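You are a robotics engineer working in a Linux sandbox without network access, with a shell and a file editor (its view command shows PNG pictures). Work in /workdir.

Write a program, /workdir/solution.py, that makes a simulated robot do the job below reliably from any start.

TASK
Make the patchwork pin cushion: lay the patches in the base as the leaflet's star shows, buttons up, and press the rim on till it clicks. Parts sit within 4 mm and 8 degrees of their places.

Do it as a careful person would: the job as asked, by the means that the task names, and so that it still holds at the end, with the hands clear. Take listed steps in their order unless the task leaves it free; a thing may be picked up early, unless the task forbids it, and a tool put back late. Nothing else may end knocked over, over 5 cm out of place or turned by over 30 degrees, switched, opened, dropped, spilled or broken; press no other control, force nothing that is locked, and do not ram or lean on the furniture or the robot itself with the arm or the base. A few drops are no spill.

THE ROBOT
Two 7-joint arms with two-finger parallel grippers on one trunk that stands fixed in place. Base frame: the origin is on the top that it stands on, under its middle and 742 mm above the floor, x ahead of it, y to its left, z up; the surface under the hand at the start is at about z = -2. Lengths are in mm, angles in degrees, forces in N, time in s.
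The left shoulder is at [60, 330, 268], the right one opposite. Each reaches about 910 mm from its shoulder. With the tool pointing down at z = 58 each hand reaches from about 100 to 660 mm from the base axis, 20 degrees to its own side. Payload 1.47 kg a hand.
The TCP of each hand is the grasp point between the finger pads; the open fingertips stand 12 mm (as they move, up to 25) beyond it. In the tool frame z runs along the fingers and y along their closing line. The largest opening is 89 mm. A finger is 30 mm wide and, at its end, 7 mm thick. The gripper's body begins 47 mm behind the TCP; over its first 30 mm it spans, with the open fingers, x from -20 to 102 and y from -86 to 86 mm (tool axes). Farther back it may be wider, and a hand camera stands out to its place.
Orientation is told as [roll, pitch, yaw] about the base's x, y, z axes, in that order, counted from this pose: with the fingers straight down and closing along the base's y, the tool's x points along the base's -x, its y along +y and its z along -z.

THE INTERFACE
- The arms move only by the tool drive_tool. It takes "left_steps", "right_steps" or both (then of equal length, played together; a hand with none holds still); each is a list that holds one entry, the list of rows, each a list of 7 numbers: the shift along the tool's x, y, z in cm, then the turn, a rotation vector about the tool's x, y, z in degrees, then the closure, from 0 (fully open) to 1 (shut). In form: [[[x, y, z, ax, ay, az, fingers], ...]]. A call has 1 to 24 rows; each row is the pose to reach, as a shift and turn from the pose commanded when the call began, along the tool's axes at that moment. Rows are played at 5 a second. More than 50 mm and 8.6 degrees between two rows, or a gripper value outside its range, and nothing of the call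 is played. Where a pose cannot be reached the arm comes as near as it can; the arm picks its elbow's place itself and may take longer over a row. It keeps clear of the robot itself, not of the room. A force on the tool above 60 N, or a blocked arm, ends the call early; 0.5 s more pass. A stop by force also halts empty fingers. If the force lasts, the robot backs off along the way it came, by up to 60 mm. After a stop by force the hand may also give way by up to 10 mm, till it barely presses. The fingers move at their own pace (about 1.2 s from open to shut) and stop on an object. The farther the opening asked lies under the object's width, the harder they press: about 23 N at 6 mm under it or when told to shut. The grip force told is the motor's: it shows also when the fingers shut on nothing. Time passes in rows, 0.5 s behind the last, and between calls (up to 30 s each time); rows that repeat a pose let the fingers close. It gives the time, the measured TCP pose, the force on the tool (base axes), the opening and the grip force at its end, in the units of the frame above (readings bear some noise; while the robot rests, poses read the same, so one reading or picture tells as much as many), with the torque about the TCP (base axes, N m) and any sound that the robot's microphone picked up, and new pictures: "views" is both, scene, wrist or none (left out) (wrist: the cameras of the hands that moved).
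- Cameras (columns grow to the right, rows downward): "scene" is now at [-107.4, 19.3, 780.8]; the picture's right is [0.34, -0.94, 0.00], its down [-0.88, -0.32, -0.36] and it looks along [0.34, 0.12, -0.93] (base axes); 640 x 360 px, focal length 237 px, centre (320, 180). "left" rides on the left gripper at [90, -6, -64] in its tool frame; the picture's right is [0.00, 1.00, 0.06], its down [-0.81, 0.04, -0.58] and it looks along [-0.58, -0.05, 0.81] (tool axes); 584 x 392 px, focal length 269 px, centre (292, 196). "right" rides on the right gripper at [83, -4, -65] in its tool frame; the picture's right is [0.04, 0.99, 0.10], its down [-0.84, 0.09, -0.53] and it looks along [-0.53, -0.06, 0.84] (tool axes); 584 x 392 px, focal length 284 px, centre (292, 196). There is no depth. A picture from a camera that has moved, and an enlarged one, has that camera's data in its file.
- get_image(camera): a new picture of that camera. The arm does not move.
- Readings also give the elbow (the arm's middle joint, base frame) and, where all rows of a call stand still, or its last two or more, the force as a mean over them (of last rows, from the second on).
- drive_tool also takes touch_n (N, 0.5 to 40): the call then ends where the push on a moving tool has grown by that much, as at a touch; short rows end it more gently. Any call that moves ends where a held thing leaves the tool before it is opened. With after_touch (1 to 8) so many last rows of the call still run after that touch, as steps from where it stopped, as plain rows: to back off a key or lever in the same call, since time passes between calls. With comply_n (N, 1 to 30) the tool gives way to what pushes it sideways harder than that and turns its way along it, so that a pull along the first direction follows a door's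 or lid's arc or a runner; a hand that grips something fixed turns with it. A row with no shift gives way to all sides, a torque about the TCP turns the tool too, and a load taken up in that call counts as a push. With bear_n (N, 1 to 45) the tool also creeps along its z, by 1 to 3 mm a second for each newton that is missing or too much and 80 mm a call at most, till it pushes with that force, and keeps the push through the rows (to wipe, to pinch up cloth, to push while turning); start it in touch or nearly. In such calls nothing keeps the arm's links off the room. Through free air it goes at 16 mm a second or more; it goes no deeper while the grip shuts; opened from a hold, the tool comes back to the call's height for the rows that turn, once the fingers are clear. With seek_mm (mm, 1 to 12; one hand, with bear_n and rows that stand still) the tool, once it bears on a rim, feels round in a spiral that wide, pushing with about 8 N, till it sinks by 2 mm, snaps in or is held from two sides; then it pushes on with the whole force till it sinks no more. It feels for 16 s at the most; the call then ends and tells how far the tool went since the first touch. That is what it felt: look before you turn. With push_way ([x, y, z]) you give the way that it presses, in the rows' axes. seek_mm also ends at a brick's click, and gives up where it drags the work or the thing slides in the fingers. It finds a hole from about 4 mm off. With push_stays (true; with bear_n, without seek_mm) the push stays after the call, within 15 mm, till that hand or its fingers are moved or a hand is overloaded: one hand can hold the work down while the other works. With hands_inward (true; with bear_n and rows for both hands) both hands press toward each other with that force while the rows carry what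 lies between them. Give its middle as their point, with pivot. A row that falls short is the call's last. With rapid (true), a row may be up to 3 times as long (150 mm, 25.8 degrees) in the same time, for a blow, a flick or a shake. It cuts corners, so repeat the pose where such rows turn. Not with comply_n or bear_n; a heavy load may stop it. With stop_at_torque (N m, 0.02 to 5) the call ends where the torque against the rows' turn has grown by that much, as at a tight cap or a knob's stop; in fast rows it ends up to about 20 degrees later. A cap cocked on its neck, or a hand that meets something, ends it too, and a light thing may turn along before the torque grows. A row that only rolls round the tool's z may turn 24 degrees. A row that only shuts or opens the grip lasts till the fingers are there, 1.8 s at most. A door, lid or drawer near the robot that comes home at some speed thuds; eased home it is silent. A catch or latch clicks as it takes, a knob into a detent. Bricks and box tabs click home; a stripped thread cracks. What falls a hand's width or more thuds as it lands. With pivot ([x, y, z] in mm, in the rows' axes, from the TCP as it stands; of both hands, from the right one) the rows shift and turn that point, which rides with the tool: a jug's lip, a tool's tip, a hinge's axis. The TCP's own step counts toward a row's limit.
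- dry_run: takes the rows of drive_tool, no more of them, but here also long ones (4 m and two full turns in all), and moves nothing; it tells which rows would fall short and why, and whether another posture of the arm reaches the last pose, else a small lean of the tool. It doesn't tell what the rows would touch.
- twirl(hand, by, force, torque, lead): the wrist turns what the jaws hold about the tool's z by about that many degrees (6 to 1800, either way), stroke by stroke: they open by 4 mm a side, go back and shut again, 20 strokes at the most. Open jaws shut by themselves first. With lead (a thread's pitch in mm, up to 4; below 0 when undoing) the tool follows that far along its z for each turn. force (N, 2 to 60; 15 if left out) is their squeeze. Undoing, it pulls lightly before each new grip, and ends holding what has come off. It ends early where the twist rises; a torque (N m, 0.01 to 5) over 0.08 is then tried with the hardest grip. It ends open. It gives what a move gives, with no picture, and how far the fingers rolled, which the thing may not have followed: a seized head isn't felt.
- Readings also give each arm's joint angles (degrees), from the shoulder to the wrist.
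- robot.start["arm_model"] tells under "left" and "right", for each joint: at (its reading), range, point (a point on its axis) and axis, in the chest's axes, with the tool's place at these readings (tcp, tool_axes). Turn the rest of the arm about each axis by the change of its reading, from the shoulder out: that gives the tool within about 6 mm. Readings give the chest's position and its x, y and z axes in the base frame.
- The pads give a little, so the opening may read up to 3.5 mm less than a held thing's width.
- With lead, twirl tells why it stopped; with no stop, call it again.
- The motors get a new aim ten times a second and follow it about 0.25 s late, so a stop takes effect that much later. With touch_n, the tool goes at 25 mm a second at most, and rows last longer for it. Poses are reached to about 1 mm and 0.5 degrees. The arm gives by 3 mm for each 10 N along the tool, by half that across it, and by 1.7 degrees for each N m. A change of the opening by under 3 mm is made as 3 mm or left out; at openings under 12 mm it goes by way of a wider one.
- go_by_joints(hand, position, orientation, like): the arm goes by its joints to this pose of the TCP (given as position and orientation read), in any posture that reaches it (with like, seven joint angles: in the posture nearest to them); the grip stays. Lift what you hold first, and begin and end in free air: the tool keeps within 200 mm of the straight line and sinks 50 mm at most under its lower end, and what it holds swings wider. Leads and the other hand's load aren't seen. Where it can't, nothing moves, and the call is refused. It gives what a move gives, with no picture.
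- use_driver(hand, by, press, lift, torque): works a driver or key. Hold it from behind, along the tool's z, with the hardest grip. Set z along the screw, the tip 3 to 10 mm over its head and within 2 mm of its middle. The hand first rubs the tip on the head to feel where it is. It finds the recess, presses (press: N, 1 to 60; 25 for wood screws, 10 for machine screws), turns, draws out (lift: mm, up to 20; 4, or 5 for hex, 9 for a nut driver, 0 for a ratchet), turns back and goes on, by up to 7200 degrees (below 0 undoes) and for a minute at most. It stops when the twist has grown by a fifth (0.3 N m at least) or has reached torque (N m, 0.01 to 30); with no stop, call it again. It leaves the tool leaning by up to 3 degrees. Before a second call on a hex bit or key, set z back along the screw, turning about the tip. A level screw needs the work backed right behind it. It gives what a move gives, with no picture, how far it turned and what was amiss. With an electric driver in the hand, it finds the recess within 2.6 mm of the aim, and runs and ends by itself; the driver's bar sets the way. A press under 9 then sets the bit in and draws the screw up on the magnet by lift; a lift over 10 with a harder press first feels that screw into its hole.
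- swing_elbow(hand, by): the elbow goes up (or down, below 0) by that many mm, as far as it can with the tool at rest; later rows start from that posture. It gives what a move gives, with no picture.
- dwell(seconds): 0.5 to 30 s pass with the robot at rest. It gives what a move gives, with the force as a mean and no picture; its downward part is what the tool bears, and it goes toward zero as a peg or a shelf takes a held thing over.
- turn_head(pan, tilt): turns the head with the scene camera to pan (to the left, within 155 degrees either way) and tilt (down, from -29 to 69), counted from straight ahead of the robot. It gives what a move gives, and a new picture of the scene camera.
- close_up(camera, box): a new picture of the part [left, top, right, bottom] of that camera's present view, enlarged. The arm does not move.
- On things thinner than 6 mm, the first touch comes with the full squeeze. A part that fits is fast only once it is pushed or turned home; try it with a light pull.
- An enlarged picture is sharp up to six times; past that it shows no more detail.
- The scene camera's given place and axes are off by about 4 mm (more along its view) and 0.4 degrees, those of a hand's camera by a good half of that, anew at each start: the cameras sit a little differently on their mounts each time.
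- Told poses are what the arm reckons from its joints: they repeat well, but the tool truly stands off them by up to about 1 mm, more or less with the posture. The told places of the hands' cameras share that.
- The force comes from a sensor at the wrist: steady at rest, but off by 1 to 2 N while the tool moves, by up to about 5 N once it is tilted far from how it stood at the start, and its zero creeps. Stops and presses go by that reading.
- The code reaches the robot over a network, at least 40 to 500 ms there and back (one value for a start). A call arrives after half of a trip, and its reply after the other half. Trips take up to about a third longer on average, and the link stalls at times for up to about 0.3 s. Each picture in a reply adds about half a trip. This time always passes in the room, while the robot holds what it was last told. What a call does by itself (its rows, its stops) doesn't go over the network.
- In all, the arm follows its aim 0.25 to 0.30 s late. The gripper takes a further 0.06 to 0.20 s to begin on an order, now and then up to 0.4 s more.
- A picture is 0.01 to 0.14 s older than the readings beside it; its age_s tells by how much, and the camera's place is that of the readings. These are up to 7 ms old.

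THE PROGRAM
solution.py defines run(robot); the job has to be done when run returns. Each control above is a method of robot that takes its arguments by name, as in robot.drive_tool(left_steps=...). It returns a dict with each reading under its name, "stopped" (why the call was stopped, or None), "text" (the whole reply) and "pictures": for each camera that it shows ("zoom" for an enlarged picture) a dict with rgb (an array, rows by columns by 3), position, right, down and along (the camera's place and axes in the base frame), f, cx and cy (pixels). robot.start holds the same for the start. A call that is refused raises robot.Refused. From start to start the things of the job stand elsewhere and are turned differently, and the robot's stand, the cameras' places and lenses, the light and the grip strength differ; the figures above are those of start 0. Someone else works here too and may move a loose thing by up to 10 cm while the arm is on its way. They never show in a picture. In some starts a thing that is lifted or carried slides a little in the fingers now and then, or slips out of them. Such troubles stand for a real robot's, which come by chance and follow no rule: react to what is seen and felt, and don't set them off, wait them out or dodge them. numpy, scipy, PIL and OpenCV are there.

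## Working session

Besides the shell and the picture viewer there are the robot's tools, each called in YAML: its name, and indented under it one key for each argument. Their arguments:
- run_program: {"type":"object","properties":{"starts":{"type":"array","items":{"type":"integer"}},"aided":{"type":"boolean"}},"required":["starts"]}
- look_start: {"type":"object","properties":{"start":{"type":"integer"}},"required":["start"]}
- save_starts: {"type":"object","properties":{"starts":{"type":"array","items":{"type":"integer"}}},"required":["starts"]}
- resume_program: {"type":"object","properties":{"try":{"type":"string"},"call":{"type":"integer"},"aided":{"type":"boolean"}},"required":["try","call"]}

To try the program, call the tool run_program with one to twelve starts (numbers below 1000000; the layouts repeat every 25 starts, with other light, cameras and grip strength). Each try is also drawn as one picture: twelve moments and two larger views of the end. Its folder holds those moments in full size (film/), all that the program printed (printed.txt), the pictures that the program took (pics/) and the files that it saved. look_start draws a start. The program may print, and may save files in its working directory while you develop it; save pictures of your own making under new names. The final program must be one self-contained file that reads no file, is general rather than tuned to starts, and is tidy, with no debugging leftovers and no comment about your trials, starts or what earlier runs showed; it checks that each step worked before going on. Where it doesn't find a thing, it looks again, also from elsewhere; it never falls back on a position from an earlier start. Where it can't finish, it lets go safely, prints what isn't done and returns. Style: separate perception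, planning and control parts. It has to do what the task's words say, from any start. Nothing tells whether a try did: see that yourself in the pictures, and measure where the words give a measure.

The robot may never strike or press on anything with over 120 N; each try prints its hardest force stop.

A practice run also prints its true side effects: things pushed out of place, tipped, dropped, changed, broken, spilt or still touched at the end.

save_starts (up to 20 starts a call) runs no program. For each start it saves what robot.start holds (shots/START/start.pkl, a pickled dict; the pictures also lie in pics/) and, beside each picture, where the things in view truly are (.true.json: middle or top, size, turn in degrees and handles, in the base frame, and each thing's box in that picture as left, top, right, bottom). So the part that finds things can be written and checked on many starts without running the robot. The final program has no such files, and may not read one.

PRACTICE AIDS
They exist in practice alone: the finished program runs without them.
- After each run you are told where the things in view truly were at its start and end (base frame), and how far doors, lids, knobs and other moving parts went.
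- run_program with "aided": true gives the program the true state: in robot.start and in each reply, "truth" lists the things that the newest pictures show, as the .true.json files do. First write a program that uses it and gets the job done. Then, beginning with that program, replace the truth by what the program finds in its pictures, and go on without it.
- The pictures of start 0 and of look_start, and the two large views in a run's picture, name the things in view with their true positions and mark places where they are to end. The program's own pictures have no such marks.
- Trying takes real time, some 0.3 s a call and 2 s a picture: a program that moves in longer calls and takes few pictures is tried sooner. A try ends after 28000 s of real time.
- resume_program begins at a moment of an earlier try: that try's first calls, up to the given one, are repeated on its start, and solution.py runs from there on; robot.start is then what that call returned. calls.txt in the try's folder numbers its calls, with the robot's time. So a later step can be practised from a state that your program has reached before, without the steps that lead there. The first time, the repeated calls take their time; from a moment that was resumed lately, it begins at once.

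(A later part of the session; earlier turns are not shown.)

```bash
cd /workdir && cat src/22_fit.py src/24_find.py src/30_scene.py
```

```text
class EdgeScan:
    """How strong an edge the picture has at each distance beside some pieces of line."""

    def __init__(self, view, pieces, reach):
        self.view, self.middles = view, pieces.mean(axis=1)
        self.scale = view.pixel_size(self.middles)
        ends = view.project(pieces)
        along = unit(ends[:, 1] - ends[:, 0])
        self.across = np.stack([along[:, 1], -along[:, 0]], axis=1)
        self.step = float(np.median(self.scale)) / 2
        self.half = int(reach / self.step) + 8
        offsets = np.arange(-self.half, self.half + 1) * self.step / self.scale[:, None]
        spots = np.linspace(ends[:, 0], ends[:, 1], 9, axis=1)
        pixels = spots[:, None] + offsets[:, :, None, None] * self.across[:, None, None]
        ranked = np.sort(view.sample(pixels), axis=2)  # the middle values pass over printed dots
        profile = ranked[:, :, 2:6].mean(axis=2)
        slope = length(ndimage.gaussian_filter1d(profile, 1.8, axis=1, order=1))
        level = ndimage.uniform_filter1d(length(profile), 25, axis=1) + 60.0
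        self.slope = slope
        self.strength = slope / (slope + 0.014 * level)

    def shifts(self, motions):
        """How far each piece moves across itself for motions (pieces, k, 3) of its middle."""
        moved = self.view.project(self.middles[:, None] + 0.01 * motions)
        pixels = (moved - self.view.project(self.middles)[:, None]) / 0.01
        return np.einsum("nki,ni->nk", pixels, self.across) * self.scale[:, None]

    def support(self, offsets, slack):
        """Edge strength within `slack` of the offsets (..., pieces)."""
        size = 2 * int(slack / self.step) + 1
        spread = ndimage.maximum_filter1d(self.strength, size, axis=1)
        spread = ndimage.uniform_filter1d(spread, size, axis=1)
        index = np.clip(np.rint(offsets / self.step).astype(int) + self.half, 0, 2 * self.half)
        return spread[np.arange(len(spread)), index]

    def peaks(self, offsets, slack):
        """Place and strength of the best edge near each offset."""
        s, rows = self.slope, np.arange(len(self.slope))
        places = (np.arange(1, 2 * self.half) - self.half) * self.step
        summit = (s[:, 1:-1] >= s[:, :-2]) & (s[:, 1:-1] > s[:, 2:])
        nearness = np.exp(-0.5 * ((places - offsets[:, None]) / slack) ** 2)
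        k = np.argmax(summit * nearness * s[:, 1:-1], axis=1)
        before, top, after = s[rows, k], s[rows, k + 1], s[rows, k + 2]
        fine = np.clip(0.5 * (after - before) / np.maximum(2 * top - before - after, 1e-6), -1, 1)
        return places[k] + fine * self.step, self.strength[rows, k + 1] * summit[rows, k]


@dataclass(frozen=True, eq=False)
class Fit:
    pose: Pose
    score: float  # mean edge strength along the visible outline, 0 to 1
    seen: float   # the share of the outline that was in sight


def best(fits):
    return max(fits, key=lambda fit: fit.score, default=Fit(Pose.flat(np.zeros(3), 0.0), 0.0, 0.0))


def best_motion(scan, shifts, ranges, finest):
    """Coarse-to-fine search for the small motion that puts the most pieces on edges."""
    lever = np.maximum(np.abs(shifts).max(axis=0), 1e-3)
    spans = ranges * lever
    step = max(finest, spans.max() / 6)
    while np.prod(2 * np.floor(spans / step + 0.4) + 1) > 6000:
        step *= 1.2
    counts = np.floor(spans / step + 0.4).astype(int)
    tries = np.array(list(itertools.product(*(range(-n, n + 1) for n in counts)))) * step / lever
    while True:
        merit = scan.support(tries @ shifts.T, 0.6 * step).mean(axis=1)
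        merit -= 0.01 * ((tries / np.maximum(ranges, 1e-6)) ** 2).sum(axis=1)
        tries = tries[np.argsort(-merit)[:12]]
        if step <= finest:
            return tries[0]
        step /= 2
        around = itertools.product(*((-1, 0, 1) if span > 0.6 * step else (0,) for span in spans))
        tries = (tries[:, None] + np.array(list(around)) * step / lever).reshape(-1, 6)
        tries = np.unique(np.clip(tries, -ranges, ranges).round(4), axis=0)


def fit_edges(view, shape, pose, ranges, axes=np.eye(3), pivot=np.zeros(3)):
    """Moves a shape from a pose till its edges lie on the picture's.

    The six ranges bound the shifts along `axes` and the turns about them,
    which go round the shape's point `pivot`.
    """
    ranges = np.array(ranges, float)
    firmness = np.diag(1 / np.maximum(ranges / 2, 1e-3) ** 2)
    total, fit = np.zeros(6), Fit(pose, 0.0, 0.0)
    for share in (1.0, 0.25, 0.0):
        pieces = fit.pose.out(shape.outline(fit.pose.into(view.camera.p)))
        clear = view.shows(pieces).all(axis=1)
        pieces = pieces[clear]
        if len(pieces) < 5:
            return Fit(fit.pose, 0.0, 0.0)
        arms = pieces.mean(axis=1) - fit.pose.out(pivot)
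        motions = np.concatenate([np.broadcast_to(axes.T, (len(arms), 3, 3)),
                                  np.radians(np.cross(axes.T, arms[:, None]))], axis=1)
        scan = EdgeScan(view, pieces, 2.0 + share * length(length(motions).max(axis=0) * ranges))
        shifts = scan.shifts(motions)
        noise = max(0.2, scan.step)
        motion = best_motion(scan, shifts, share * ranges, 2 * noise)
        for slack in (3 * noise, 2 * noise, 2 * noise, 1.5 * noise):
            places, strength = scan.peaks(shifts @ motion, 3 * noise)
            weight = strength / (1 + ((places - shifts @ motion) / slack) ** 2) ** 2 / noise ** 2
            motion = np.linalg.solve(shifts.T @ (weight[:, None] * shifts) + firmness,
                                     shifts.T @ (weight * places) - firmness @ total)
        total += motion
        agreement = np.exp(-0.5 * ((places - shifts @ motion) / (2.5 * noise)) ** 2)
        turned = from_rotvec(axes @ motion[3:]) @ fit.pose.R
        moved = Pose(fit.pose.out(pivot) + axes @ motion[:3] - turned @ pivot, turned)
        fit = Fit(moved, float(np.mean(strength * agreement)), float(clear.mean()))
    return fit


def fit_tilt(view, shape, plain):
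    """A freer fit in place of a level one, where it is clearly better and clearly tilted."""
    free = fit_edges(view, shape, plain.pose, (4, 4, 6, 14, 14, 3))
    TRACE('plainly', plain, free)
    return free if free.score > plain.score + 0.06 and free.pose.gap(plain.pose)[1] > 6.0 else plain


def fit_freely(view, shape, pose):
    """The fit of a patch whose lean and whose distance from the camera are known only roughly."""
    sight = unit(pose.p - view.camera.p)
    across = unit(np.cross(view.camera.R[:, 1], sight))
    axes = np.column_stack([across, np.cross(sight, across), sight])
    rough = fit_edges(view, shape, pose, (4, 4, 14, 10, 10, 6), axes)
    return fit_edges(view, shape, rough.pose, (2, 2, 10, 6, 6, 3), axes)


def fit_rim(view, pose, heights, its_leans):
    """The fit of the rim near a pose, at about one of some heights and leans."""
    shape = SHAPES["rim"]
    starts = [Pose(at_height(pose.p, z), lean @ turn(2, pose.yaw)) for z in heights for lean in its_leans]
    rough = [fit_edges(view, shape, start, (22, 22, 6, 0, 0, 4)).pose for start in starts]
    return best([fit_edges(view, shape, start, (3, 3, 3, 2, 2, 1)) for start in rough])


def fit_on_level(view, shape, pose, z):
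    """The fit of a patch that was seen at a pose, given that it truly lies at the height z."""
    ray = pose.raised(PATCH_TOP).p - view.camera.p
    return fit_edges(view, shape, pose.moved(ray * (z - pose.p[2]) / ray[2]), (3, 3, 0, 0, 0, 4))


EDGE_BINS = 24
LIKELY = 0.66  # the score from which a sighting counts
CERTAIN = 2.0  # the score of a part that a hand has measured
TABLE = ((-160.0, 1040.0), (-720.0, 720.0))  # where on the top parts are looked for


def level_grid(xs, ys, step, z):
    rows, columns = np.meshgrid(np.arange(*xs, step), np.arange(*ys, step), indexing="ij")
    return np.stack([rows, columns, np.full_like(rows, z)], axis=-1)


def edge_maps(image, run):
    """For each of EDGE_BINS directions, how well a straight edge `run` pixels long shows (0 to 1).

    Directions count from the array's first axis towards its second.
    """
    half = int(run / 2) + 3
    rows, columns = np.mgrid[-half:half + 1, -half:half + 1]
    level = cv2.blur(length(image), (2 * half + 1,) * 2) + 60.0
    maps = []
    for c, s, _ in direction(np.arange(EDGE_BINS) * 180.0 / EDGE_BINS):
        along, across = rows * c + columns * s, columns * c - rows * s
        kernel = across * np.exp(-0.6 * across ** 2) * np.clip(run / 2 + 0.5 - np.abs(along), 0, 1)
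        maps.append(length(cv2.filter2D(image, -1, kernel / np.abs(kernel).sum())))
    maps = np.array(maps)
    return maps / (maps + 0.015 * level + np.roll(maps, EDGE_BINS // 2, axis=0))


def widened(edges):
    return cv2.blur(cv2.dilate(edges, np.ones((3, 3))), (3, 3))


def edge_bin(vectors):
    angles = np.arctan2(vectors[..., 1], vectors[..., 0])
    return np.rint(angles / np.pi * EDGE_BINS).astype(int) % EDGE_BINS


class PlanView:
    """A view redrawn from above on the level z, with its straight edges."""

    STEP = 1.5

    def __init__(self, view, z, xs, ys):
        self.points = level_grid(xs, ys, self.STEP, z)
        self.sight = self.points.mean(axis=(0, 1)) - view.camera.p
        coarse = view.shows(self.points[::3, ::3]).astype(np.uint8)
        self.shown = cv2.resize(coarse, self.points.shape[1::-1]) > 0
        shrink = self.STEP / np.median(view.pixel_size(self.points))
        smooth = replace(view, rgb=cv2.GaussianBlur(view.rgb, (0, 0), np.clip(0.35 * shrink, 0.3, 3)))
        self.rgb = smooth.sample(view.project(self.points))
        maps = np.where(self.shown, edge_maps(self.rgb, 20.0 / self.STEP), np.float32(0.4))
        self.edges = np.log(np.array([widened(m) for m in maps]) + np.float32(0.01))

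    def sightings(self, shape, least, most, lean=np.eye(3)):
        """The poses at which a shape's top outline is best matched, if it leans like this."""
        top = shape.plan[0, 0, 2]
        turns = lean @ turn(2, np.arange(0.0, shape.period, 7.5 if shape.radius < 50 else 2.5))
        outlines = np.einsum("tij,nej->tnei", turns, shape.plan - top * UP)
        outlines -= outlines[..., 2:] * self.sight / self.sight[2]
        cells = np.rint(outlines.mean(axis=2) / self.STEP).astype(int)
        bins = edge_bin(outlines[:, :, 1] - outlines[:, :, 0])
        pad, (rows, columns) = np.abs(cells).max(), self.shown.shape
        edges = np.pad(self.edges, ((0, 0), (pad, pad), (pad, pad)), constant_values=np.log(0.41))
        merits = np.zeros((len(turns), rows, columns), np.float32)
        for merit, its_cells, its_bins in zip(merits, cells + pad, bins):
            for (i, j, _), k in zip(its_cells, its_bins):
                merit += edges[k, i:i + rows, j:j + columns]
        scores = np.exp(merits.max(axis=0) / len(shape.plan)) * self.shown
        peaks = np.argwhere((scores > least) & (scores == ndimage.maximum_filter(scores, 9)))
        peaks = sorted(map(tuple, peaks), key=lambda peak: -scores[peak])[:most]
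        return [Fit(Pose(self.points[i, j], turns[merits[:, i, j].argmax()]).backed(top),
                    float(scores[i, j]), 1.0) for i, j in peaks]


def has_colour(kind, rgb):
    red, green, blue = np.moveaxis(rgb, -1, 0)
    if kind == "blue":
        return (blue > 1.15 * red) & (blue > 1.1 * green)
    if kind == "red":
        return (green < 0.52 * red) & (blue < 0.65 * red)
    if kind == "yellow":
        return (green > 0.58 * red) & (green < 1.05 * red) & (blue < 0.56 * green)
    if kind == "cream":
        return (green > 0.74 * red) & (green < 1.2 * red) & (blue > 0.62 * green) & (blue < 1.12 * red)
    return (green > 0.45 * red) & (green < 0.88 * red) & (blue < 0.68 * red) & (blue < green)


def colour_share(view, kind, pose):
    """The share of a part's visible face that has the colour of its kind."""
    face = pose.out(SHAPES[kind].face)
    face = face[view.shows(face)]
    return float(has_colour(kind, view.sample(view.project(face))).mean()) if len(face) else 0.0


def rate_patch(view, kind, sighting):
    """A patch of this kind at a sighting, scored by its outline and colour."""
    fit = fit_edges(view, SHAPES[kind], sighting.pose, (4, 4, 0, 0, 0, 6))
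    score = (0.55 * sighting.score + 0.65 * fit.score) * np.sqrt(fit.seen)
    score *= min(1.0, colour_share(view, kind, fit.pose) / 0.7)
    return Part(kind, fit.pose, float(score - (cream_doubt(view, fit.pose) if kind == "cream" else 0.0)))


def cream_doubt(view, pose):
    """Much has cream's hue; a patch is also paler than its ground, which is plain, and like its button."""
    face = view.colour(pose.out(TRIANGLE.face)) + 1.0
    button = view.sample(view.project(pose.out([BUTTON_TOP * UP])))[0]
    ground = view.sample(view.project(pose.out(at_height(circle(42.0, 48), 0.0)))) + 1.0
    roughness = np.median(length(ground - np.roll(ground, 3, axis=0)) / length(ground))
    doubts = (roughness - 0.04, length(button - face) / length(face) - 0.08,
              1.0 - face[2] / np.percentile(ground[:, 2], 60))
    return np.clip(doubts, 0.0, 0.12).sum()


def rate_frame(view, kind, sighting):
    """The base or the rim at a sighting; in the rim's middle the greyer ground shows through."""
    shape = SHAPES[kind]
    fit = fit_edges(view, shape, sighting.pose, (6, 6, 10, 0, 0, 2))
    wood = view.colour(fit.pose.out(shape.face)) + 5.0
    middle = view.sample(view.project(fit.pose.out(0.5 * shape.face))) + 5.0
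    greyer = middle[:, 2] / middle[:, 0] > 1.12 * wood[2] / wood[0]
    hollow = (greyer & ~has_colour("blue", middle)).mean()
    fitting = hollow if kind == "rim" else 1.0 - hollow
    return Part(kind, fit.pose, float(fit.score * np.sqrt(fit.seen) + 0.28 * fitting))


def find_parts(view, kinds, z, area, least=LIKELY):
    """All likely parts of these kinds that lie at about the height z among the points `area`."""
    spans = [(area[:, axis].min() - 30.0, area[:, axis].max() + 30.0) for axis in (0, 1)]
    plan = PlanView(view, z + PATCH_TOP, *spans)
    parts = []
    for kind in kinds:
        rate, most = (rate_patch, 25) if kind in STAR else (rate_frame, 3)
        parts += [rate(view, kind, sighting) for sighting in plan.sightings(SHAPES[kind], 0.55, most)
                  if colour_share(view, kind, sighting.pose) > 0.4]
    return distinct([part for part in parts if part.score > least])


def find_stray(view, kind, places, known):
    """The best fit of a patch near some places, however it leans, that is none of the known ones."""
    shape, eye = SHAPES[kind], view.camera.p
    taken = [solid for part in known for solid in part.bulk()]
    sightings = []
    for x, y, z in places:
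        plan = PlanView(view, z + PATCH_TOP, (x - 70.0, x + 70.0), (y - 70.0, y + 70.0))
        sightings += [seen for lean in leans(18.0, 2) for seen in plan.sightings(shape, 0.5, 8, lean)
                      if colour_share(view, kind, seen.pose) > 0.55
                      and hidden(2 * seen.pose.out(shape.face) - eye, eye, taken).mean() < 0.5]
    sightings.sort(key=lambda seen: -seen.score)
    return best([fit_freely(view, shape, seen.pose) for seen in sightings[:20]])


def overlap(a, b):
    """Whether two sightings can only be one and the same thing."""
    if (a.kind in STAR) != (b.kind in STAR):
        return False
    return apart(a.pose.p, b.pose.p) < a.shape.core + b.shape.core


def distinct(parts):
    kept = []
    for part in sorted(parts, key=lambda part: -part.score):
        if not any(overlap(part, other) for other in kept):
            kept.append(part)
    return kept


def leaflet_sightings(view, places):
    """The leaflet's likeliest poses, best first, by its edges and by its print where that shows."""
    shape, (points, ink) = SHAPES["leaflet"], leaflet_print()
    pieces, ink = shape.edges[::2], unit(ink - ink.mean())
    edges = np.array([widened(m) for m in edge_maps(view.rgb, 15)])
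    shade = -cv2.GaussianBlur(view.rgb.min(axis=2), (0, 0), 1.5)
    sightings = []
    for axes in turn(2, np.arange(0.0, 360.0, 3.0)):
        ends = view.project(places[:, None, None] + pieces @ axes.T)
        runs, eyes = ends[:, :, 1] - ends[:, :, 0], (view.camera.p - places) @ axes
        found = edges[(edge_bin(runs[..., ::-1]), *view.cells(ends[:, :, 0] + runs / 2))]
        weights = np.minimum(length(runs), 12.0)
        weights *= ~hidden(pieces.mean(axis=1), eyes[:, None], shape.bulk)
        merits = (weights * np.log(found + 0.05)).sum(axis=1) / weights.sum(axis=1)
        likely = np.argsort(-merits)[:500]
        shades = shade[view.cells(view.project(places[likely, None] + points @ axes.T))]
        likeness = unit(shades - shades.mean(axis=1, keepdims=True)) @ ink
        facing = np.clip(6.0 * unit(SHEET.into(eyes[likely]))[:, 2] - 0.3, 0.0, 1.0)
        merits = merits[likely] + 2.0 * facing * (likeness - 0.45)
        sightings += [Fit(Pose(places[likely[i]], axes), merits[i], 1.0) for i in np.argsort(-merits)[:3]]
    return sorted(sightings, key=lambda sighting: -sighting.score)


def find_leaflet(view, z):
    """The leaflet's best fit in a view of the whole table."""
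    places = level_grid((100.0, 900.0), (-500.0, 500.0), 10.0, z).reshape(-1, 3)
    sightings = leaflet_sightings(view, places)[:12]
    fits = [fit_edges(view, SHAPES["leaflet"], seen.pose, (8, 8, 6, 0, 0, 2)) for seen in sightings]
    return fits[np.argmax([seen.score + fit.score for seen, fit in zip(sightings, fits)])]


WORK_RADIUS = 640.0  # all work lies this near the base


class Scene:
    """What is known of the table, and where parts that are not known are likeliest to be."""

    def __init__(self):
        self.table = -3.0  # the top's height, good to a centimetre till a hand has measured it
        self.leaflet = None
        self.leaflet_doubt = 10.0  # how far it may be off, as long as only the head has seen it
        self.base = None   # the base's pose as a hand last measured it
        self.refuted = []  # sightings that a close look did not bear out
        self.dropped = []  # the patches as they were when they got out of hand
        self.blocked = []  # parts as they would have lain on spots that proved not to be bare
        self.vacated = []  # the parts as they lay before they were taken
        self.parts = []
        self.spots = level_grid(*TABLE, 30.0, 15.0)
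        self.chances = np.ones(self.spots.shape[:2])

    @property
    def middle(self):
        """The middle of the work: where the base is or last was, if that is known."""
        base = self.first("base")
        return base.pose.p if base else self.base and self.base.p

    def all(self, kind):
        return [part for part in self.parts if part.kind == kind]

    def first(self, kind):
        return next(iter(self.all(kind)), None)

    def loose(self, *kinds):
        return [part for part in self.parts if part.kind in kinds and part.place is None]

    def laid(self):
        return [part for part in self.parts if part.place is not None]

    def missing(self):
        return [kind for kind, count in KIT.items() if len(self.all(kind)) < count]

    def free_places(self, kind):
        return [place for place in PLACES[kind] if all(part.place is not place for part in self.parts)]

    def fixtures(self):
        leaflet = [] if self.leaflet is None else Part("leaflet", self.leaflet).bulk()
        return [*POST, *(solid.grown(6.0) for solid in leaflet)]

    def behind_leaflet(self, place):
        x, y, _ = self.leaflet.into(place)
        return abs(x) < 300.0 and y > 0.0

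    def legible(self, view):
        """Which of the spots a view shows well enough to find a patch there."""
        steep = apart(self.spots, view.camera.p) < 1.8 * (view.camera.p[2] - self.table)
        return view.shows(self.spots) & steep

    def take_in(self, view):
        """Adds the missing parts that a view shows; the surest sightings of each kind are kept."""
        legible = self.legible(view)
        if not legible.any():
            return
        found = find_parts(view, KIT, self.table + BOARD / 2, self.spots[legible])
        for part in found:
            part.score -= 0.08 * sum(overlap(part, other) for other in self.refuted)
        found = [part for part in found if part.score > LIKELY]
        self.chances[ndimage.binary_erosion(legible, np.ones((3, 3)))] *= 0.03
        kept = []
        for part in distinct(self.parts + found):
            near = self.middle is None or apart(part.pose.p, self.middle) < WORK_RADIUS
            if near and sum(other.kind == part.kind for other in kept) < KIT[part.kind]:
                kept.append(part)
        self.parts = kept

    def take_in_strays(self, view):
        """Adds the missing patches that lie askew near where they were dropped."""
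        for lost in reversed(self.dropped):
            places = at_height(lost.pose.p, self.table + 20.0) + level_grid((-70, 71), (-70, 71), 70.0, 0.0)
            if lost.kind in self.missing():
                fit = find_stray(view, lost.kind, places[view.shows(places)], self.all(lost.kind))
                TRACE('stray', lost.kind, fit)
                if fit.score * np.sqrt(fit.seen) > 0.5:
                    self.parts.append(Part(lost.kind, fit.pose, LIKELY))

    def intruder(self):
        """A part that lies in or on the base but not in a place."""
        return next((part for part in self.loose(*PLACES) if self.over_base(part.pose.p)), None)

    def over_base(self, place, margin=0.0):
        return np.abs(self.base.into(place)[:2]).max() < RIM_HALF + margin

    def crowded(self, part, tool):
        """Whether other parts are in the way of fingers that take a part at this pose of the tool."""
        near = [other for other in self.parts
                if other is not part and apart(other.pose.p, tool.p) < other.shape.radius + 50.0]
        return any(solid.holds(other.pose.into(tool.out(FINGERTIPS))).any()
                   for other in near for solid in other.shape.bulk)

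    def take(self, part):
        """Notes that the spot where a part lay on the board or the table is bare now."""
        flat = part.pose.tilt < 4.0 and part.pose.p[2] < self.base.p[2] + 4.0
        if (flat or part.kind == "rim") and not self.over_base(part.pose.p):
            self.vacated = [former for former in self.vacated if not overlap(former, part)]
            self.vacated.append(Part(part.kind, part.pose))

    def lose(self, part):
        """Forgets a part; it is likely near its last place."""
        self.parts.remove(part)
        self.chances += 3.0 * np.exp(-0.5 * (apart(self.spots, part.pose.p) / 90.0) ** 2)

    def drop(self, part):
        """A dropped patch has to be looked for; the rim stays about where it fell."""
        if part.kind in STAR:
            self.lose(part)
            self.dropped.append(part)
        else:
            z = self.base.p[2] + WALL_TOP * self.over_base(part.pose.p)
            part.pose, part.score = Pose.flat(at_height(part.pose.p, z), part.pose.yaw), LIKELY

    def refute(self, part):
        self.lose(part)
        self.refuted.append(part)

    def next_spot(self):
        """Where to look next for missing parts: the chances are best near the known ones."""
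        nearest = np.min([apart(self.spots, part.pose.p) for part in self.parts], axis=0)
        bare = (np.abs(self.leaflet.into(self.spots)[..., :2]) > (210.0, 95.0)).any(axis=-1)
        bare &= (apart(self.spots, self.middle) < WORK_RADIUS) & (self.spots[..., 0] > -60.0)
        odds = ndimage.gaussian_filter(bare * self.chances * np.exp(-nearest / 120.0), 1.5) * bare
        spot = self.spots[np.unravel_index(odds.argmax(), odds.shape)]
        self.chances[apart(self.spots, spot) < 70.0] *= 0.2
        return spot

    def move_base(self, pose):
        """Takes a new measure of the base, and with it of all that lies in it."""
        base = self.first("base")
        pose = base.shape.alike(pose, self.base or pose)
        for part in self.laid():
            part.pose = pose @ self.base.inverse() @ part.pose
        if base.score < CERTAIN:
            self.parts = distinct(self.parts)
        base.pose, base.score = pose, CERTAIN
        self.base, self.table = pose, pose.p[2] - BOARD

    def levels(self, place):
        """The heights at which a patch may lie flat near a place."""
        if self.over_base(place):
            return [self.base.p[2] + BASE_FLOOR]
        return [self.table, self.table + BOARD]

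    def measure_base(self, view, leeway):
        """The fit of the base within some leeway; at first its height is known only roughly.

        Its walls have many parallel edges, so it counts as moved only if that fits clearly better.
        """
        base, rises = self.first("base"), np.arange(-18.0, 13.0, 6.0) if self.base is None else [0.0]
        starts = [Pose(at_height(base.pose.p, self.table + BOARD + rise), base.pose.R) for rise in rises]
        ranges = (leeway, leeway, min(0.6 * leeway, 4.0), 0, 0, 0.2 * leeway)
        moved = best([fit_edges(view, base.shape, start, ranges) for start in starts])
        still = fit_edges(view, base.shape, base.pose, (2, 2, 1.2, 0, 0, 0.4))
        TRACE('bases', still, moved)
        return still if base.score == CERTAIN and still.score > moved.score - 0.07 else moved

    def measure_rim(self, view, pose):
        """The fit of the rim; it may lean over an edge or, after a fall, lie on other parts."""
        z = self.base.p[2] + (RIM_SEAT + 6.0 if self.over_base(pose.p) else -3.0)
        fit = fit_rim(view, pose, [z], leans(3.5, 1))
        if fit.score > 0.62:
            return fit
        return best([fit, fit_rim(view, pose, [z + 4.0, z + 14.0], leans(4.5, 3))])

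    def measure_loose(self, view, part, area):
        """The best fit of a loose part near the pose at which it is thought to be."""
        if part.kind not in STAR:
            return self.measure_rim(view, part.pose)
        if part.place is not None:
            return self.measure_laid(view, part)
        found = [seen for seen in find_parts(view, [part.kind], part.pose.p[2], area, 0.4)
                 if apart(seen.pose.p, part.pose.p) < 55.0
                 and not any(overlap(seen, other) for other in self.laid() if other.kind == part.kind)]
        fits = [fit_on_level(view, part.shape, seen.pose, z)
                for seen in found[:2] for z in self.levels(seen.pose.p)]
        TRACE('levels', *fits)
        fit = fit_tilt(view, part.shape, best(fits)) if fits else best(fits)
        if fit.score > 0.65 or not any(lost.kind == part.kind for lost in self.dropped):
            return fit
        stray = find_stray(view, part.kind, [part.pose.p], set(self.all(part.kind)) - {part})
        TRACE('stray close', stray)
        return stray if stray.score > fit.score + 0.06 else fit

    def measure_laid(self, view, part):
        """The fit of a patch that lies in the cushion."""
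        view = view.behind(other.bulk()[1] for other in self.laid() if other is not part)
        level = Pose.flat(at_height(part.pose.p, self.base.p[2] + BASE_FLOOR), part.pose.yaw)
        fit = fit_edges(view, LAID[part.kind], level, (5, 5, 0, 0, 0, 8))
        TRACE('laid', part.kind, fit, (self.base @ part.place.home).inverse() @ part.shape.alike(fit.pose, self.base @ part.place.home), round(100 * colour_share(view, part.kind, fit.pose)))
        return fit if colour_share(view, part.kind, fit.pose) > 0.25 else replace(fit, score=0.0)

    def due_pose(self, part):
        """Where a laid patch should lie: out of the way till the star is full, and then at home."""
        home, snug = (part.shape.alike(self.base @ part.place.home.moved(shift), part.pose)
                      for shift in (0.0, part.place.snug))
        nearer_snug = apart(part.pose.p, snug.p) < apart(part.pose.p, home.p)
        return snug if nearer_snug and self.free_places("yellow") else home

    def resting_poses(self, part):
        """Poses on bare spots, where a part can be put down for a new grip."""
        if part.kind == "rim":
            return [former.pose for former in self.vacated if former.kind == "rim"][-1:]
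        spots = [former.pose for former in self.vacated if former.kind in STAR]
        if len(spots) < (3 if self.first("base") else 1):
            spots += [self.base @ Pose.flat(140.0 * direction(side), 0.0) for side in SIDES]
        others = [other for other in self.loose(*PLACES) + self.blocked if other is not part]
        spots = [spot for spot in spots if not self.over_base(spot.p, 36.0) and all(
            apart(spot.p, other.pose.p) > other.shape.radius + 38.0 for other in others)]
        return [spot.spun(yaw) for spot in spots for yaw in np.arange(0.0, 360.0, 45.0)]
```

```bash
cd /workdir && cat src/40_kin.py src/42_room.py src/44_plan.py
```

```text
# ---------------------------------------------------------------------------------------------
# Planning
# ---------------------------------------------------------------------------------------------

class Kinematics:
    """One arm's chain, taken from the robot's own arm model, and its bulk as spheres."""

    FLANGE = np.diag([-1.0, -1.0, 1.0])
    # Link (0 is the fixed foot, 7 the tool), middle in that link's frame, radius.
    SPHERES = (
        (0, (0, 0, -250), 64), (0, (0, 0, -190), 52), (0, (0, 0, -130), 52),
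        (1, (0, 0, -70), 54), (1, (0, -12, 0), 58), (1, (0, 40, 0), 54), (2, (0, 78, 0), 54),
        (2, (0, 88, 60), 46), (2, (0, 84, 125), 50), (2, (0, 40, 125), 54), (2, (0, 0, 145), 54),
        (3, (0, 0, 205), 50), (3, (30, 0, 255), 54), (3, (52, 0, 293), 52),
        (4, (0, -38, 0), 48), (4, (0, -75, 0), 48), (4, (-35, -84, 50), 42),
        (4, (-72, -76, 105), 46), (4, (-77, -38, 110), 46),
        (4, (-77, 0, 130), 46), (4, (-77, 0, 185), 44),
        (5, (0, 0, -115), 44), (5, (0, -35, -65), 40), (5, (0, -48, 0), 44),
        (6, (0, 5, 0), 45), (6, (-45, 0, -10), 48), (6, (-76, 0, -20), 48),
        (6, (-76, 0, 40), 44), (6, (-76, 0, 85), 44),
        (7, (0, 0, -125), 48), (7, (0, 25, -90), 40), (7, (0, -25, -90), 40),
        (7, (55, 0, -115), 32), (7, (80, 22, -75), 30), (7, (80, -22, -75), 30),
        (7, (0, 32, -45), 26), (7, (0, -32, -45), 26), (7, (0, 0, -5), 34),
    )

    def __init__(self, model, chest):
        points, axes = [], []
        unwound = Pose(np.zeros(3), np.eye(3))
        for point, axis, reading in zip(model["point"], model["axis"], model["at"]):
            points.append(unwound.out(point))
            axes.append(unwound.R @ axis)
            back = from_rotvec(-reading * unit(np.array(axis)))
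            unwound = unwound @ Pose(point - back @ point, back)
        self.signs = np.sign(np.sum(axes, axis=1))
        self.range = np.array(model["range"], float)
        self.shoulder = points[0] + chest
        self.upper = points[3] - points[0]
        self.fore = points[4] - points[3]
        self.hand = unwound.out(model["tcp"]) - points[4]
        self.links, middles, self.radii = (np.array(c) for c in zip(*self.SPHERES))
        self.middles = middles * [1, self.signs[0], 1]  # the two arms mirror each other

    def frames(self, joints):
        """Origins (n, 8, 3) and axes (n, 8, 3, 3) of all links for n postures."""
        angles = np.atleast_2d(joints) * self.signs
        axes = [np.broadcast_to(np.eye(3), (len(angles), 3, 3))]
        for i in range(7):
            axes.append(axes[-1] @ turn(1 if i % 2 else 2, angles[:, i]))
        axes[7] = axes[7] @ self.FLANGE
        shoulder = np.broadcast_to(self.shoulder, (len(angles), 3))
        elbow = shoulder + axes[3] @ self.upper
        wrist = elbow + axes[4] @ self.fore
        tcp = wrist + axes[6] @ self.hand
        return np.stack([shoulder] * 4 + [elbow, wrist, wrist, tcp], 1), np.stack(axes, 1)

    def tool(self, joints):
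        origins, axes = self.frames(joints)
        return Pose(origins[0, 7], axes[0, 7])

    def spheres(self, joints):
        """Middles (n, spheres, 3) of the arm's spheres for n postures."""
        origins, axes = self.frames(joints)
        return origins[:, self.links] + np.einsum("nkij,kj->nki", axes[:, self.links], self.middles)

    def postures(self, pose, step=2.0, spare=3.0):
        """A sample (n, 7) of all postures that reach a tool pose inside the joints' ranges."""
        flange = pose.R @ self.FLANGE
        seen = flange.T @ (self.shoulder - pose.p)
        q7 = wrap(np.arange(-180.0, 180.0, step) - heading(seen))
        back = turn(2, q7) @ seen + self.hand
        upper, fore = length(self.upper), length(self.fore)
        cosine = (length(back) ** 2 - upper ** 2 - fore ** 2) / (2 * upper * fore)
        straight = np.arctan2(self.upper[0], self.upper[2]) - np.arctan2(self.fore[0], self.fore[2])
        q4 = np.degrees(straight + np.arccos(np.clip(cosine, -1, 1)))
        behind = -(turn(1, -q4) @ self.upper) - self.fore
        sine = -back[:, 1] / behind[:, 0]
        good = (np.abs(cosine) < 0.995) & (np.abs(sine) < 1)
        q5 = np.degrees(np.arcsin(sine[good]))
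        q5 = np.concatenate([q5, 180.0 - q5])
        q4, q7, back, behind = (np.concatenate([v[good]] * 2) for v in (q4, q7, back, behind))
        q6 = np.degrees(np.arctan2(behind[:, 0] * np.cos(np.radians(q5)), behind[:, 2])
                        - np.arctan2(back[:, 0], back[:, 2]))
        m = flange @ turn(2, -q7) @ turn(1, -q6) @ turn(2, -q5) @ turn(1, -q4)
        q1 = np.degrees(np.arctan2(m[:, 1, 2], m[:, 0, 2]))
        q2 = np.degrees(np.arccos(np.clip(m[:, 2, 2], -1, 1)))
        q3 = np.degrees(np.arctan2(m[:, 2, 1], -m[:, 2, 0]))
        found = np.concatenate([np.stack([q1, q2, q3, q4, q5, q6, q7], 1),
                                np.stack([q1 + 180, -q2, q3 + 180, q4, q5, q6, q7], 1)])
        found = wrap(found * self.signs)
        inside = (found > self.range[:, 0] + spare) & (found < self.range[:, 1] - spare)
        return found[inside.all(axis=1) & (np.abs(found[:, 2]) < 120.0)]  # the elbow stays on top


LEAFLET = (Block(Pose(np.array([0.0, -19.0, 134.0]), turn(0, -30.3)), (210, 3, 151)),
           Block(Pose(np.array([0.0, 45.0, 95.0]), turn(0, 16.7)), (126, 15, 100)))


class Room:
    """The free space of one arm: it keeps off the table's things, the other arm and itself."""

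    def __init__(self, kinematics, scene, other_arm, load=np.zeros((0, 3))):
        self.kinematics, self.load = kinematics, load
        self.table, self.middle = scene.table, scene.middle
        beyond_post = Block(Pose.flat((-400.0, -1.2 * kinematics.shoulder[1], 400.0), 0), (310, 380, 600))
        self.bodies = [other_arm, HEAD, *POST, beyond_post]
        self.leaflet, self.doubt = [], scene.leaflet_doubt
        if scene.leaflet is not None:
            stand = Pose(at_height(scene.leaflet.p, scene.table), scene.leaflet.R)
            self.leaflet = [replace(block, pose=stand @ block.pose) for block in LEAFLET]
        links = np.concatenate([kinematics.links, np.full(len(load), 8)])
        self.radii = np.concatenate([kinematics.radii, np.zeros(len(load))])
        self.margins = np.select([links == 0, links <= 2], [-np.inf, 12.0], 24.0)
        self.swift, self.hand = links >= 4, links >= 7
        self.fingers = np.arange(len(links)) >= len(kinematics.links) - 3
        self.heights = np.select([links <= 2, links <= 6], [-np.inf, 75.0], 50.0)
        near, far = links[:, None], links[None]
        self.pairs = np.nonzero((near <= 2) & (far >= 5) | (near <= 4) & (far >= 7))

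    def gaps(self, postures, working=False):
        """The room left in each posture: to each body, the table, the surroundings and the arm itself.

        At work the arm is slow: it may come nearer, and fingers and load may go down to the table.
        """
        origins, axes = self.kinematics.frames(postures)
        spheres = np.concatenate([self.kinematics.spheres(postures),
                                  origins[:, 7:] + self.load @ axes[:, 7].swapaxes(1, 2)], axis=1)
        margins = np.where(working & self.hand, 14.0, self.margins)
        gaps = [body.distance(spheres) - margins for body in self.bodies]
        berths = margins + self.doubt + np.where(self.swift & (not working), 10.0, -10.0)
        gaps += [block.distance(spheres) - berths for block in self.leaflet]
        height = spheres[..., 2] - self.table - np.where(working & self.fingers, -np.inf, self.heights)
        inside = -np.inf if self.middle is None else WORK_RADIUS - apart(spheres, self.middle)
        aloft = np.minimum(height - 220.0, 680.0 - apart(spheres, self.kinematics.shoulder))
        gaps = [gap - self.radii for gap in (*gaps, height, np.maximum(inside, aloft))]
        a, b = self.pairs
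        gaps.append(length(spheres[:, a] - spheres[:, b]) - self.radii[a] - self.radii[b]
                    - (14.0 if working else 22.0))
        return np.stack([gap.min(axis=1) for gap in gaps], axis=1)

    def spare(self, postures, working=False):
        return self.gaps(postures, working).min(axis=1)

    def strain(self, postures):
        """How awkward postures are: twisted, stretched or near a joint's end."""
        low, high = self.kinematics.range.T
        to_end = np.minimum(postures - low, high - postures)
        return (0.25 * np.abs(postures[:, 2]) + 0.2 * np.abs(postures[:, 4])
                + 4.0 * np.maximum(18.0 - to_end, 0.0).sum(axis=1)
                + 4.0 * np.maximum(np.abs(postures[:, 3] - 105.0) - 47.0, 0.0)
                + 0.5 * np.maximum(15.0 - postures[:, 5], 0.0))

    def ways_in(self, high, low):
        """The postures at the pose `high` that can go straight on to `low`, and their costs."""
        above, below = self.kinematics.postures(high), self.kinematics.postures(low)
        if not len(above) or not len(below):
            return np.zeros((0, 7)), np.zeros(0)
        leeway = np.array([20.0, 50.0, 25.0, 70.0, 30.0, 50.0, 30.0])
        change = cdist(above / leeway, below / leeway)
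        below = below[change.argmin(axis=1)]
        cost = np.maximum(self.strain(above), self.strain(below)) + 1e3 * (change.min(axis=1) > 1.3)
        best = np.argsort(cost)[:120:2]
        above, below, cost = above[best], below[best], cost[best]
        gaps = np.minimum(self.gaps(above, working=True), self.gaps(below, working=True))
        spare, from_itself = gaps.min(axis=1), gaps[:, -1]
        good = (spare > 0.0) & (cost < 1e3)
        cost += 3.0 * np.maximum(25.0 - spare, 0.0) + 18.0 * np.maximum(19.0 - from_itself, 0.0)
        return above[good], cost[good]


JOINT_WEIGHTS = np.array([1.0, 1.0, 0.8, 0.8, 0.5, 0.5, 0.3])


def travel(starts, goals):
    """The effort (starts, goals) of going from each posture to each other."""
    return cdist(np.atleast_2d(starts) * JOINT_WEIGHTS, np.atleast_2d(goals) * JOINT_WEIGHTS)


def regular(postures):
    """Whether the arm can be sent to these postures; it can only pass through a straight wrist."""
    return (np.abs(postures[..., 5]) > 26.0) | (np.abs(np.abs(postures[..., 4]) - 85.0) > 32.0)


class Router:
    """Finds a chain of straight joint moves between two postures."""

    def __init__(self, room, start, goal):
        self.room, self.start, self.goal = room, start, goal
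        self.end_gaps = room.gaps(np.array([start, goal]))
        self.random = np.random.default_rng(0)

    def sweep(self, a, b):
        return np.linspace(a, b, int(travel(a, b)[0, 0] / 2.0) + 3)

    def trace(self, a, b):
        return self.room.kinematics.frames(self.sweep(a, b))[0][:, 7]

    def passable(self, a, b):
        """Whether a move is free; near its start and goal the way may be as tight as they are."""
        sweep = self.sweep(a, b)
        least = self.end_gaps - 2.0 + 0.7 * travel(sweep, [self.start, self.goal])[..., None]
        return (self.room.gaps(sweep) > np.minimum(least.min(axis=1), 0.0)).all()

    def effort(self, path):
        """Short ways and low ways are best: what slips should not fall far."""
        traces = [self.trace(a, b) for a, b in zip(path, path[1:])]
        return (sum(travel(a, b)[0, 0] for a, b in zip(path, path[1:]))
                + sum(length(np.diff(t, axis=0) * [0.2, 0.2, 0.6]).sum() for t in traces))

    def detour(self):
        """A way over a single posture between, if there is one."""
        spreads = np.repeat([3.0, 8.0, 20.0, 40.0], 60)[:, None]
        vias = (self.start + self.goal) / 2 + spreads * self.random.normal(size=(len(spreads), 7))
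        vias = self.within_range(vias)
        paths = [[self.start, via, self.goal] for via in vias[(self.room.spare(vias) > 0.0) & regular(vias)]]
        return next((path for path in sorted(paths, key=self.effort)
                     if self.passable(*path[:2]) and self.passable(*path[1:])), None)

    def within_range(self, postures):
        return np.clip(postures, *(self.room.kinematics.range + [6.0, -6.0]).T)

    def explore(self):
        """Grows random trees from both ends till they see each other."""
        trees = [[[self.start]], [[self.goal]]]
        for attempt in range(3000):
            own, other = trees[attempt % 2], trees[1 - attempt % 2]
            between = self.start + self.random.random() * (self.goal - self.start)
            aim = self.within_range(between + self.random.normal(0.0, 45.0, 7))
            branch = own[travel([path[-1] for path in own], aim).argmin()]
            step = (aim - branch[-1]) * min(1.0, 20.0 / travel(branch[-1], aim)[0, 0])
            if regular(branch[-1] + step) and self.passable(branch[-1], branch[-1] + step):
                own.append(branch + [branch[-1] + step])
                back = other[travel([path[-1] for path in other], own[-1][-1]).argmin()]
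                if self.passable(own[-1][-1], back[-1]):
                    return (own[-1] + back[::-1])[::1 if attempt % 2 == 0 else -1]
        return None

    def tighten(self, path):
        for _ in range(40 * (len(path) - 1)):
            i = self.random.integers(1, len(path) - 1)
            before, via, after = path[i - 1:i + 2]
            if len(path) > 3 and self.passable(before, after):
                del path[i]
                continue
            pull = self.random.random() * ((before + after) / 2 - via)
            moved = self.within_range(via + pull * self.random.integers(0, 2, 7)
                                      + self.random.normal(0.0, 2.0, 7))
            if (self.effort([before, moved, after]) < self.effort([before, via, after])
                    and regular(moved) and self.passable(before, moved) and self.passable(moved, after)):
                path[i] = moved
        return path

    def hops(self, a, b):
        """Splits a move till the tool keeps near the straight line in each part."""
        trace = self.trace(a, b)
        bow = length(trace - np.linspace(trace[0], trace[-1], len(trace))).max()
        stops = a + np.outer([0.5, 0.6, 0.4, 0.7, 0.3, 0.8, 0.2], b - a)
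        stops = stops[regular(stops)]
        if not len(stops) or bow < 130.0 and trace[:, 2].min() > min(trace[0, 2], trace[-1, 2]) - 30.0:
            return [b]
        return self.hops(a, stops[0]) + self.hops(stops[0], b)

    def route(self):
        """The postures to go through, or None."""
        path = [self.start, self.goal]
        if not self.passable(*path):
            path = self.detour() or self.explore()
            if path is None:
                return None
            path = self.tighten(path)
        return [hop for a, b in zip(path, path[1:]) for hop in self.hops(a, b)]


LIFT = 68.0    # how far over its resting place a part is looked at and carried
TIP_GAP = 1.2  # between gripping fingers and the top of the patch
RIM_ASIDE = 5.5  # how far beside its place, both ways, the rim is set on the wall
RUN_UP = 9.0   # how far from the rim the fingers start to shove it
AWKWARD = 400.0  # the cost of a transfer from which on a new grip is weighed against it
REGRIP = 100.0  # the cost of that new grip


def parked(joints, shoulder=25.0):
    """The posture in which an arm waits, upright and turned outwards."""
    return np.array([shoulder, -18.0, max(-90.0 - shoulder, -165.0), 92.0, 0.0, 80.0,
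                     np.clip(joints[6], -90.0, 90.0)])


@dataclass(frozen=True, eq=False)
class Grip:
    """A way to hold a part: the tool's pose in the part's frame."""
    tool: Pose
    cost: float
    exact: bool  # whether the part can go straight into the cushion when it is held like this

    def approach(self, pose):
        """The tool's pose before it moves in on a part that lies at this pose."""
        return (pose @ self.tool).backed(LIFT / max(-self.tool.R[2, 2], 0.55))


def button_grips(shape):
    """Grips on the button; when the tool leans, the fingers' lower corners take it."""
    grips = []
    for pitch, yaw in itertools.product((0, -12, 15, 30, 42, 52, 62), range(-180, 180, 15)):
        corner = [-FINGER_HALF * np.clip(pitch / 42.0, -1.0, 1.0), 0.0, FINGER_TIP]
        tool = Pose.tool(np.zeros(3), yaw + 180.0, pitch)
        lowest = tool.out([[x, 0.0, FINGER_TIP] for x in (-FINGER_HALF, FINGER_HALF)])[:, 2].min()
        tool = tool.moved(at_height(-tool.out(corner), PATCH_TOP + TIP_GAP - lowest))
        # Beside a triangle the fingers have room only when they close along its long side.
        fits = shape is SQUARE or abs(wrap(yaw, 180.0)) <= 15
        awry = 0.0 if shape is SQUARE else 1.0 * min(abs(wrap(yaw, 180.0)), 15) + 50.0 * (abs(yaw) > 90)
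        grips.append(Grip(tool, 2.5 * abs(pitch) + 30.0 * (pitch < 0) + awry, fits and pitch <= 30))
    return grips


def rim_grips():
    """Grips across a bar, at the stretch where no button will stand near it."""
    return [Grip(Pose.flat(np.zeros(3), side) @ Pose.tool((-19.5, BAR_MIDDLE, RIM_TOP + FINGER_TIP - 8.0), yaw),
                 0.0 if yaw else 40.0, True)
            for side in SIDES for yaw in (0, 180)]


@dataclass(frozen=True, eq=False)
class Visit:
    """A hand, pose and posture for the station of this index."""
    hand: str
    pose: Pose
    posture: np.ndarray
    index: int
    cost: float


@dataclass(frozen=True, eq=False)
class Transfer:
    """How a part is to be moved: picked from where, held how, and to which poses."""
    pick: Visit
    grip: Grip
    targets: list
    cost: float


def least_cost(choices):
    return min((choice.cost for choice in choices), default=np.inf)


class Planner:
    """Chooses hands, grips, postures and ways for the scene as it is known."""

    def __init__(self, kinematics, scene):
        self.kinematics, self.scene = kinematics, scene
        self.shunned = []  # hands and postures in which the work could not go on

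    def room(self, hand, joints, load=np.zeros((0, 3)), alone=False):
        """The room of one arm; `alone` reckons with the other arm parked."""
        other = HANDS[1 - HANDS.index(hand)]
        arm = self.kinematics[other]
        posture = parked(joints[other]) if alone else joints[other]
        bulk = Balls(arm.spheres(posture)[0], arm.radii + 20.0 * (arm.links == 0))
        return Room(self.kinematics[hand], self.scene, bulk, load)

    def handy(self, place):
        """Whether a hand can come straight down on a place, turned any way."""
        reaches = [apart(place, arm.shoulder) for arm in self.kinematics.values()]
        return place[0] > 170.0 and 225.0 < min(reaches) < 560.0

    def reluctance(self, hand, pose, postures):
        """The added costs of postures at a pose for being like the shunned ones."""
        costs = np.zeros(len(postures))
        for shunned in (posture for its_hand, posture in self.shunned if its_hand == hand):
            shift, swing = self.kinematics[hand].tool(shunned).gap(pose)
            costs += 200.0 * (travel(shunned, postures)[0] < 25.0) + 120.0 * (shift < 130.0 and swing < 10.0)
        return costs

    def visits(self, joints, stations, hands=HANDS, load=np.zeros((0, 3))):
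        """The visits to those stations (high pose, low pose, cost) that are in reach, best first."""
        found = []
        for hand in hands:
            room = self.room(hand, joints, load, alone=True)
            for index, (high, low, extra) in enumerate(stations):
                postures, costs = room.ways_in(high, low)
                if len(load):  # the wrist must not turn over with something in the fingers
                    steady = np.abs(postures[:, 4] - joints[hand][4]) < 100.0
                    postures, costs = postures[steady], costs[steady]
                if len(postures):
                    costs = costs + extra + 0.3 * travel(joints[hand], postures)[0]
                    costs += self.reluctance(hand, high, postures)
                    found.append(Visit(hand, high, postures[costs.argmin()], index, costs.min()))
        return sorted(found, key=lambda visit: visit.cost)

    def deliveries(self, hand, joints, shape, hold, targets):
        """Visits that bring a held part to any of the targets; hold is the tool in its frame."""
        stations = [(hover_pose(shape, target, hold), target @ hold, 0.0) for target in targets]
        return self.visits(joints, stations, [hand], load_points(shape, hold))

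    def transfers(self, joints, part, targets, exact):
        """The best ways to move a part to one of the targets, or to its like by a turn."""
        grips = rim_grips() if part.kind == "rim" else button_grips(part.shape)
        grips = [grip for grip in grips if grip.exact or not exact]
        targets = [target.spun(yaw) for target in targets for yaw in np.arange(0, 360, part.shape.period)]
        stations = [(grip.approach(part.pose), part.pose @ grip.tool,
                     grip.cost + 200.0 * self.scene.crowded(part, part.pose @ grip.tool)) for grip in grips]
        found = []
        for pick in self.visits(joints, stations):
            if len(found) >= 4 and pick.cost + 30.0 > min(transfer.cost for transfer in found):
                break
            grip, then = grips[pick.index], {**joints, pick.hand: pick.posture}
            for end in self.deliveries(pick.hand, then, part.shape, grip.tool, targets)[:1]:
                swing = max(0.0, travel(pick.posture, end.posture)[0, 0] - 110.0)
                found.append(Transfer(pick, grip, targets, pick.cost + end.cost + 2.0 * swing))
        return sorted(found, key=lambda transfer: transfer.cost)

    def looks(self, joints, point, distance, first_yaw=0.0):
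        """Visits from which a hand's camera has a clear view of a point."""
        bodies = self.scene.fixtures() + [Balls(arm.spheres(joints[hand])[0, :5], arm.radii[:5])
                                          for hand, arm in self.kinematics.items()]
        around = point + at_height(circle(40.0, 6), 0.0)
        stations = []
        for pitch, yaw in itertools.product((20.0, 45.0), np.arange(0.0, 360.0, 30.0) + first_yaw):
            tool = Pose.tool(point, yaw, pitch)
            tool = tool.moved(-tool.R @ (HAND_CAMERA + distance * CLEAR_SIGHT))
            covered = hidden(around, tool.out(HAND_CAMERA), bodies).sum()
            stations.append((tool, tool, pitch + 60.0 * covered))
        return self.visits(joints, stations)

    def descents(self, joints, tools, hands=HANDS):
        """Visits from which a hand can come straight down to one of some poses."""
        return self.visits(joints, [(tool.raised(LIFT), tool, 0.0) for tool in tools], hands)

    def shoves(self, joints, side, overhang):
        """Visits from which the fingers come down beside the rim, at one side of the base."""
        place = at_height((RIM_HALF + overhang + RUN_UP + FINGER_HALF) * direction(side),
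                          BASE_FLOOR + 4.0 + FINGER_TIP)
        return self.descents(joints, [self.scene.base @ Pose.tool(place, side + yaw) for yaw in (0, 180)])

    def handy_corner(self, joints):
        """Towards the corner of the base from whose two sides the rim is easiest to shove."""
        costs = {side: least_cost(self.shoves(joints, side, RIM_ASIDE)) for side in SIDES}
        return direction(min(SIDES[::2], key=costs.get)) + direction(min(SIDES[1::2], key=costs.get))

    def presses(self, joints):
        """Pairs of visits, one for each hand, over opposite spots of the rim, best first."""
        pairs = []
        for way in direction(np.arange(0.0, 360.0, 45.0)):
            spot, choices = (BAR_MIDDLE + 3.0) * way / np.abs(way).max(), []
            for hand, place in zip(HANDS, at_height([spot, -spot], RIM_SEAT + RIM_TOP + FINGER_TIP)):
                tools = [self.scene.base @ Pose.tool(place, yaw) for yaw in range(0, 360, 45)]
                choices.append(self.descents(joints, tools, [hand]))
            pairs += [pair for pair in itertools.product(*choices) if self.clearance(*pair) > 40.0]
        return sorted(pairs, key=lambda pair: sum(visit.cost for visit in pair) - self.clearance(*pair))

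    def clearance(self, *visits):
        """The room between the two arms at a visit of each."""
        arms = [self.kinematics[visit.hand] for visit in visits]
        spheres = [arm.spheres(visit.posture)[0] for arm, visit in zip(arms, visits)]
        return (Balls(spheres[0], arms[0].radii).distance(spheres[1]) - arms[1].radii).min()

    def route(self, hand, joints, goal, load=np.zeros((0, 3))):
        return Router(self.room(hand, joints, load), joints[hand], goal).route()


def load_points(shape, hold):
    """A held part's lower outline in the tool's frame."""
    return hold.into(at_height(shape.plan[:24, 0], 0.0))


def hover_pose(shape, target, hold):
    """The tool's pose over a target; the rim is held aside, or it would hide the base's walls."""
    aside = 34.0 * np.sign(hold.out(HAND_CAMERA)) if shape is SHAPES["rim"] else np.zeros(3)
    return target @ hold.moved(at_height(aside, LIFT - 10.0))
```

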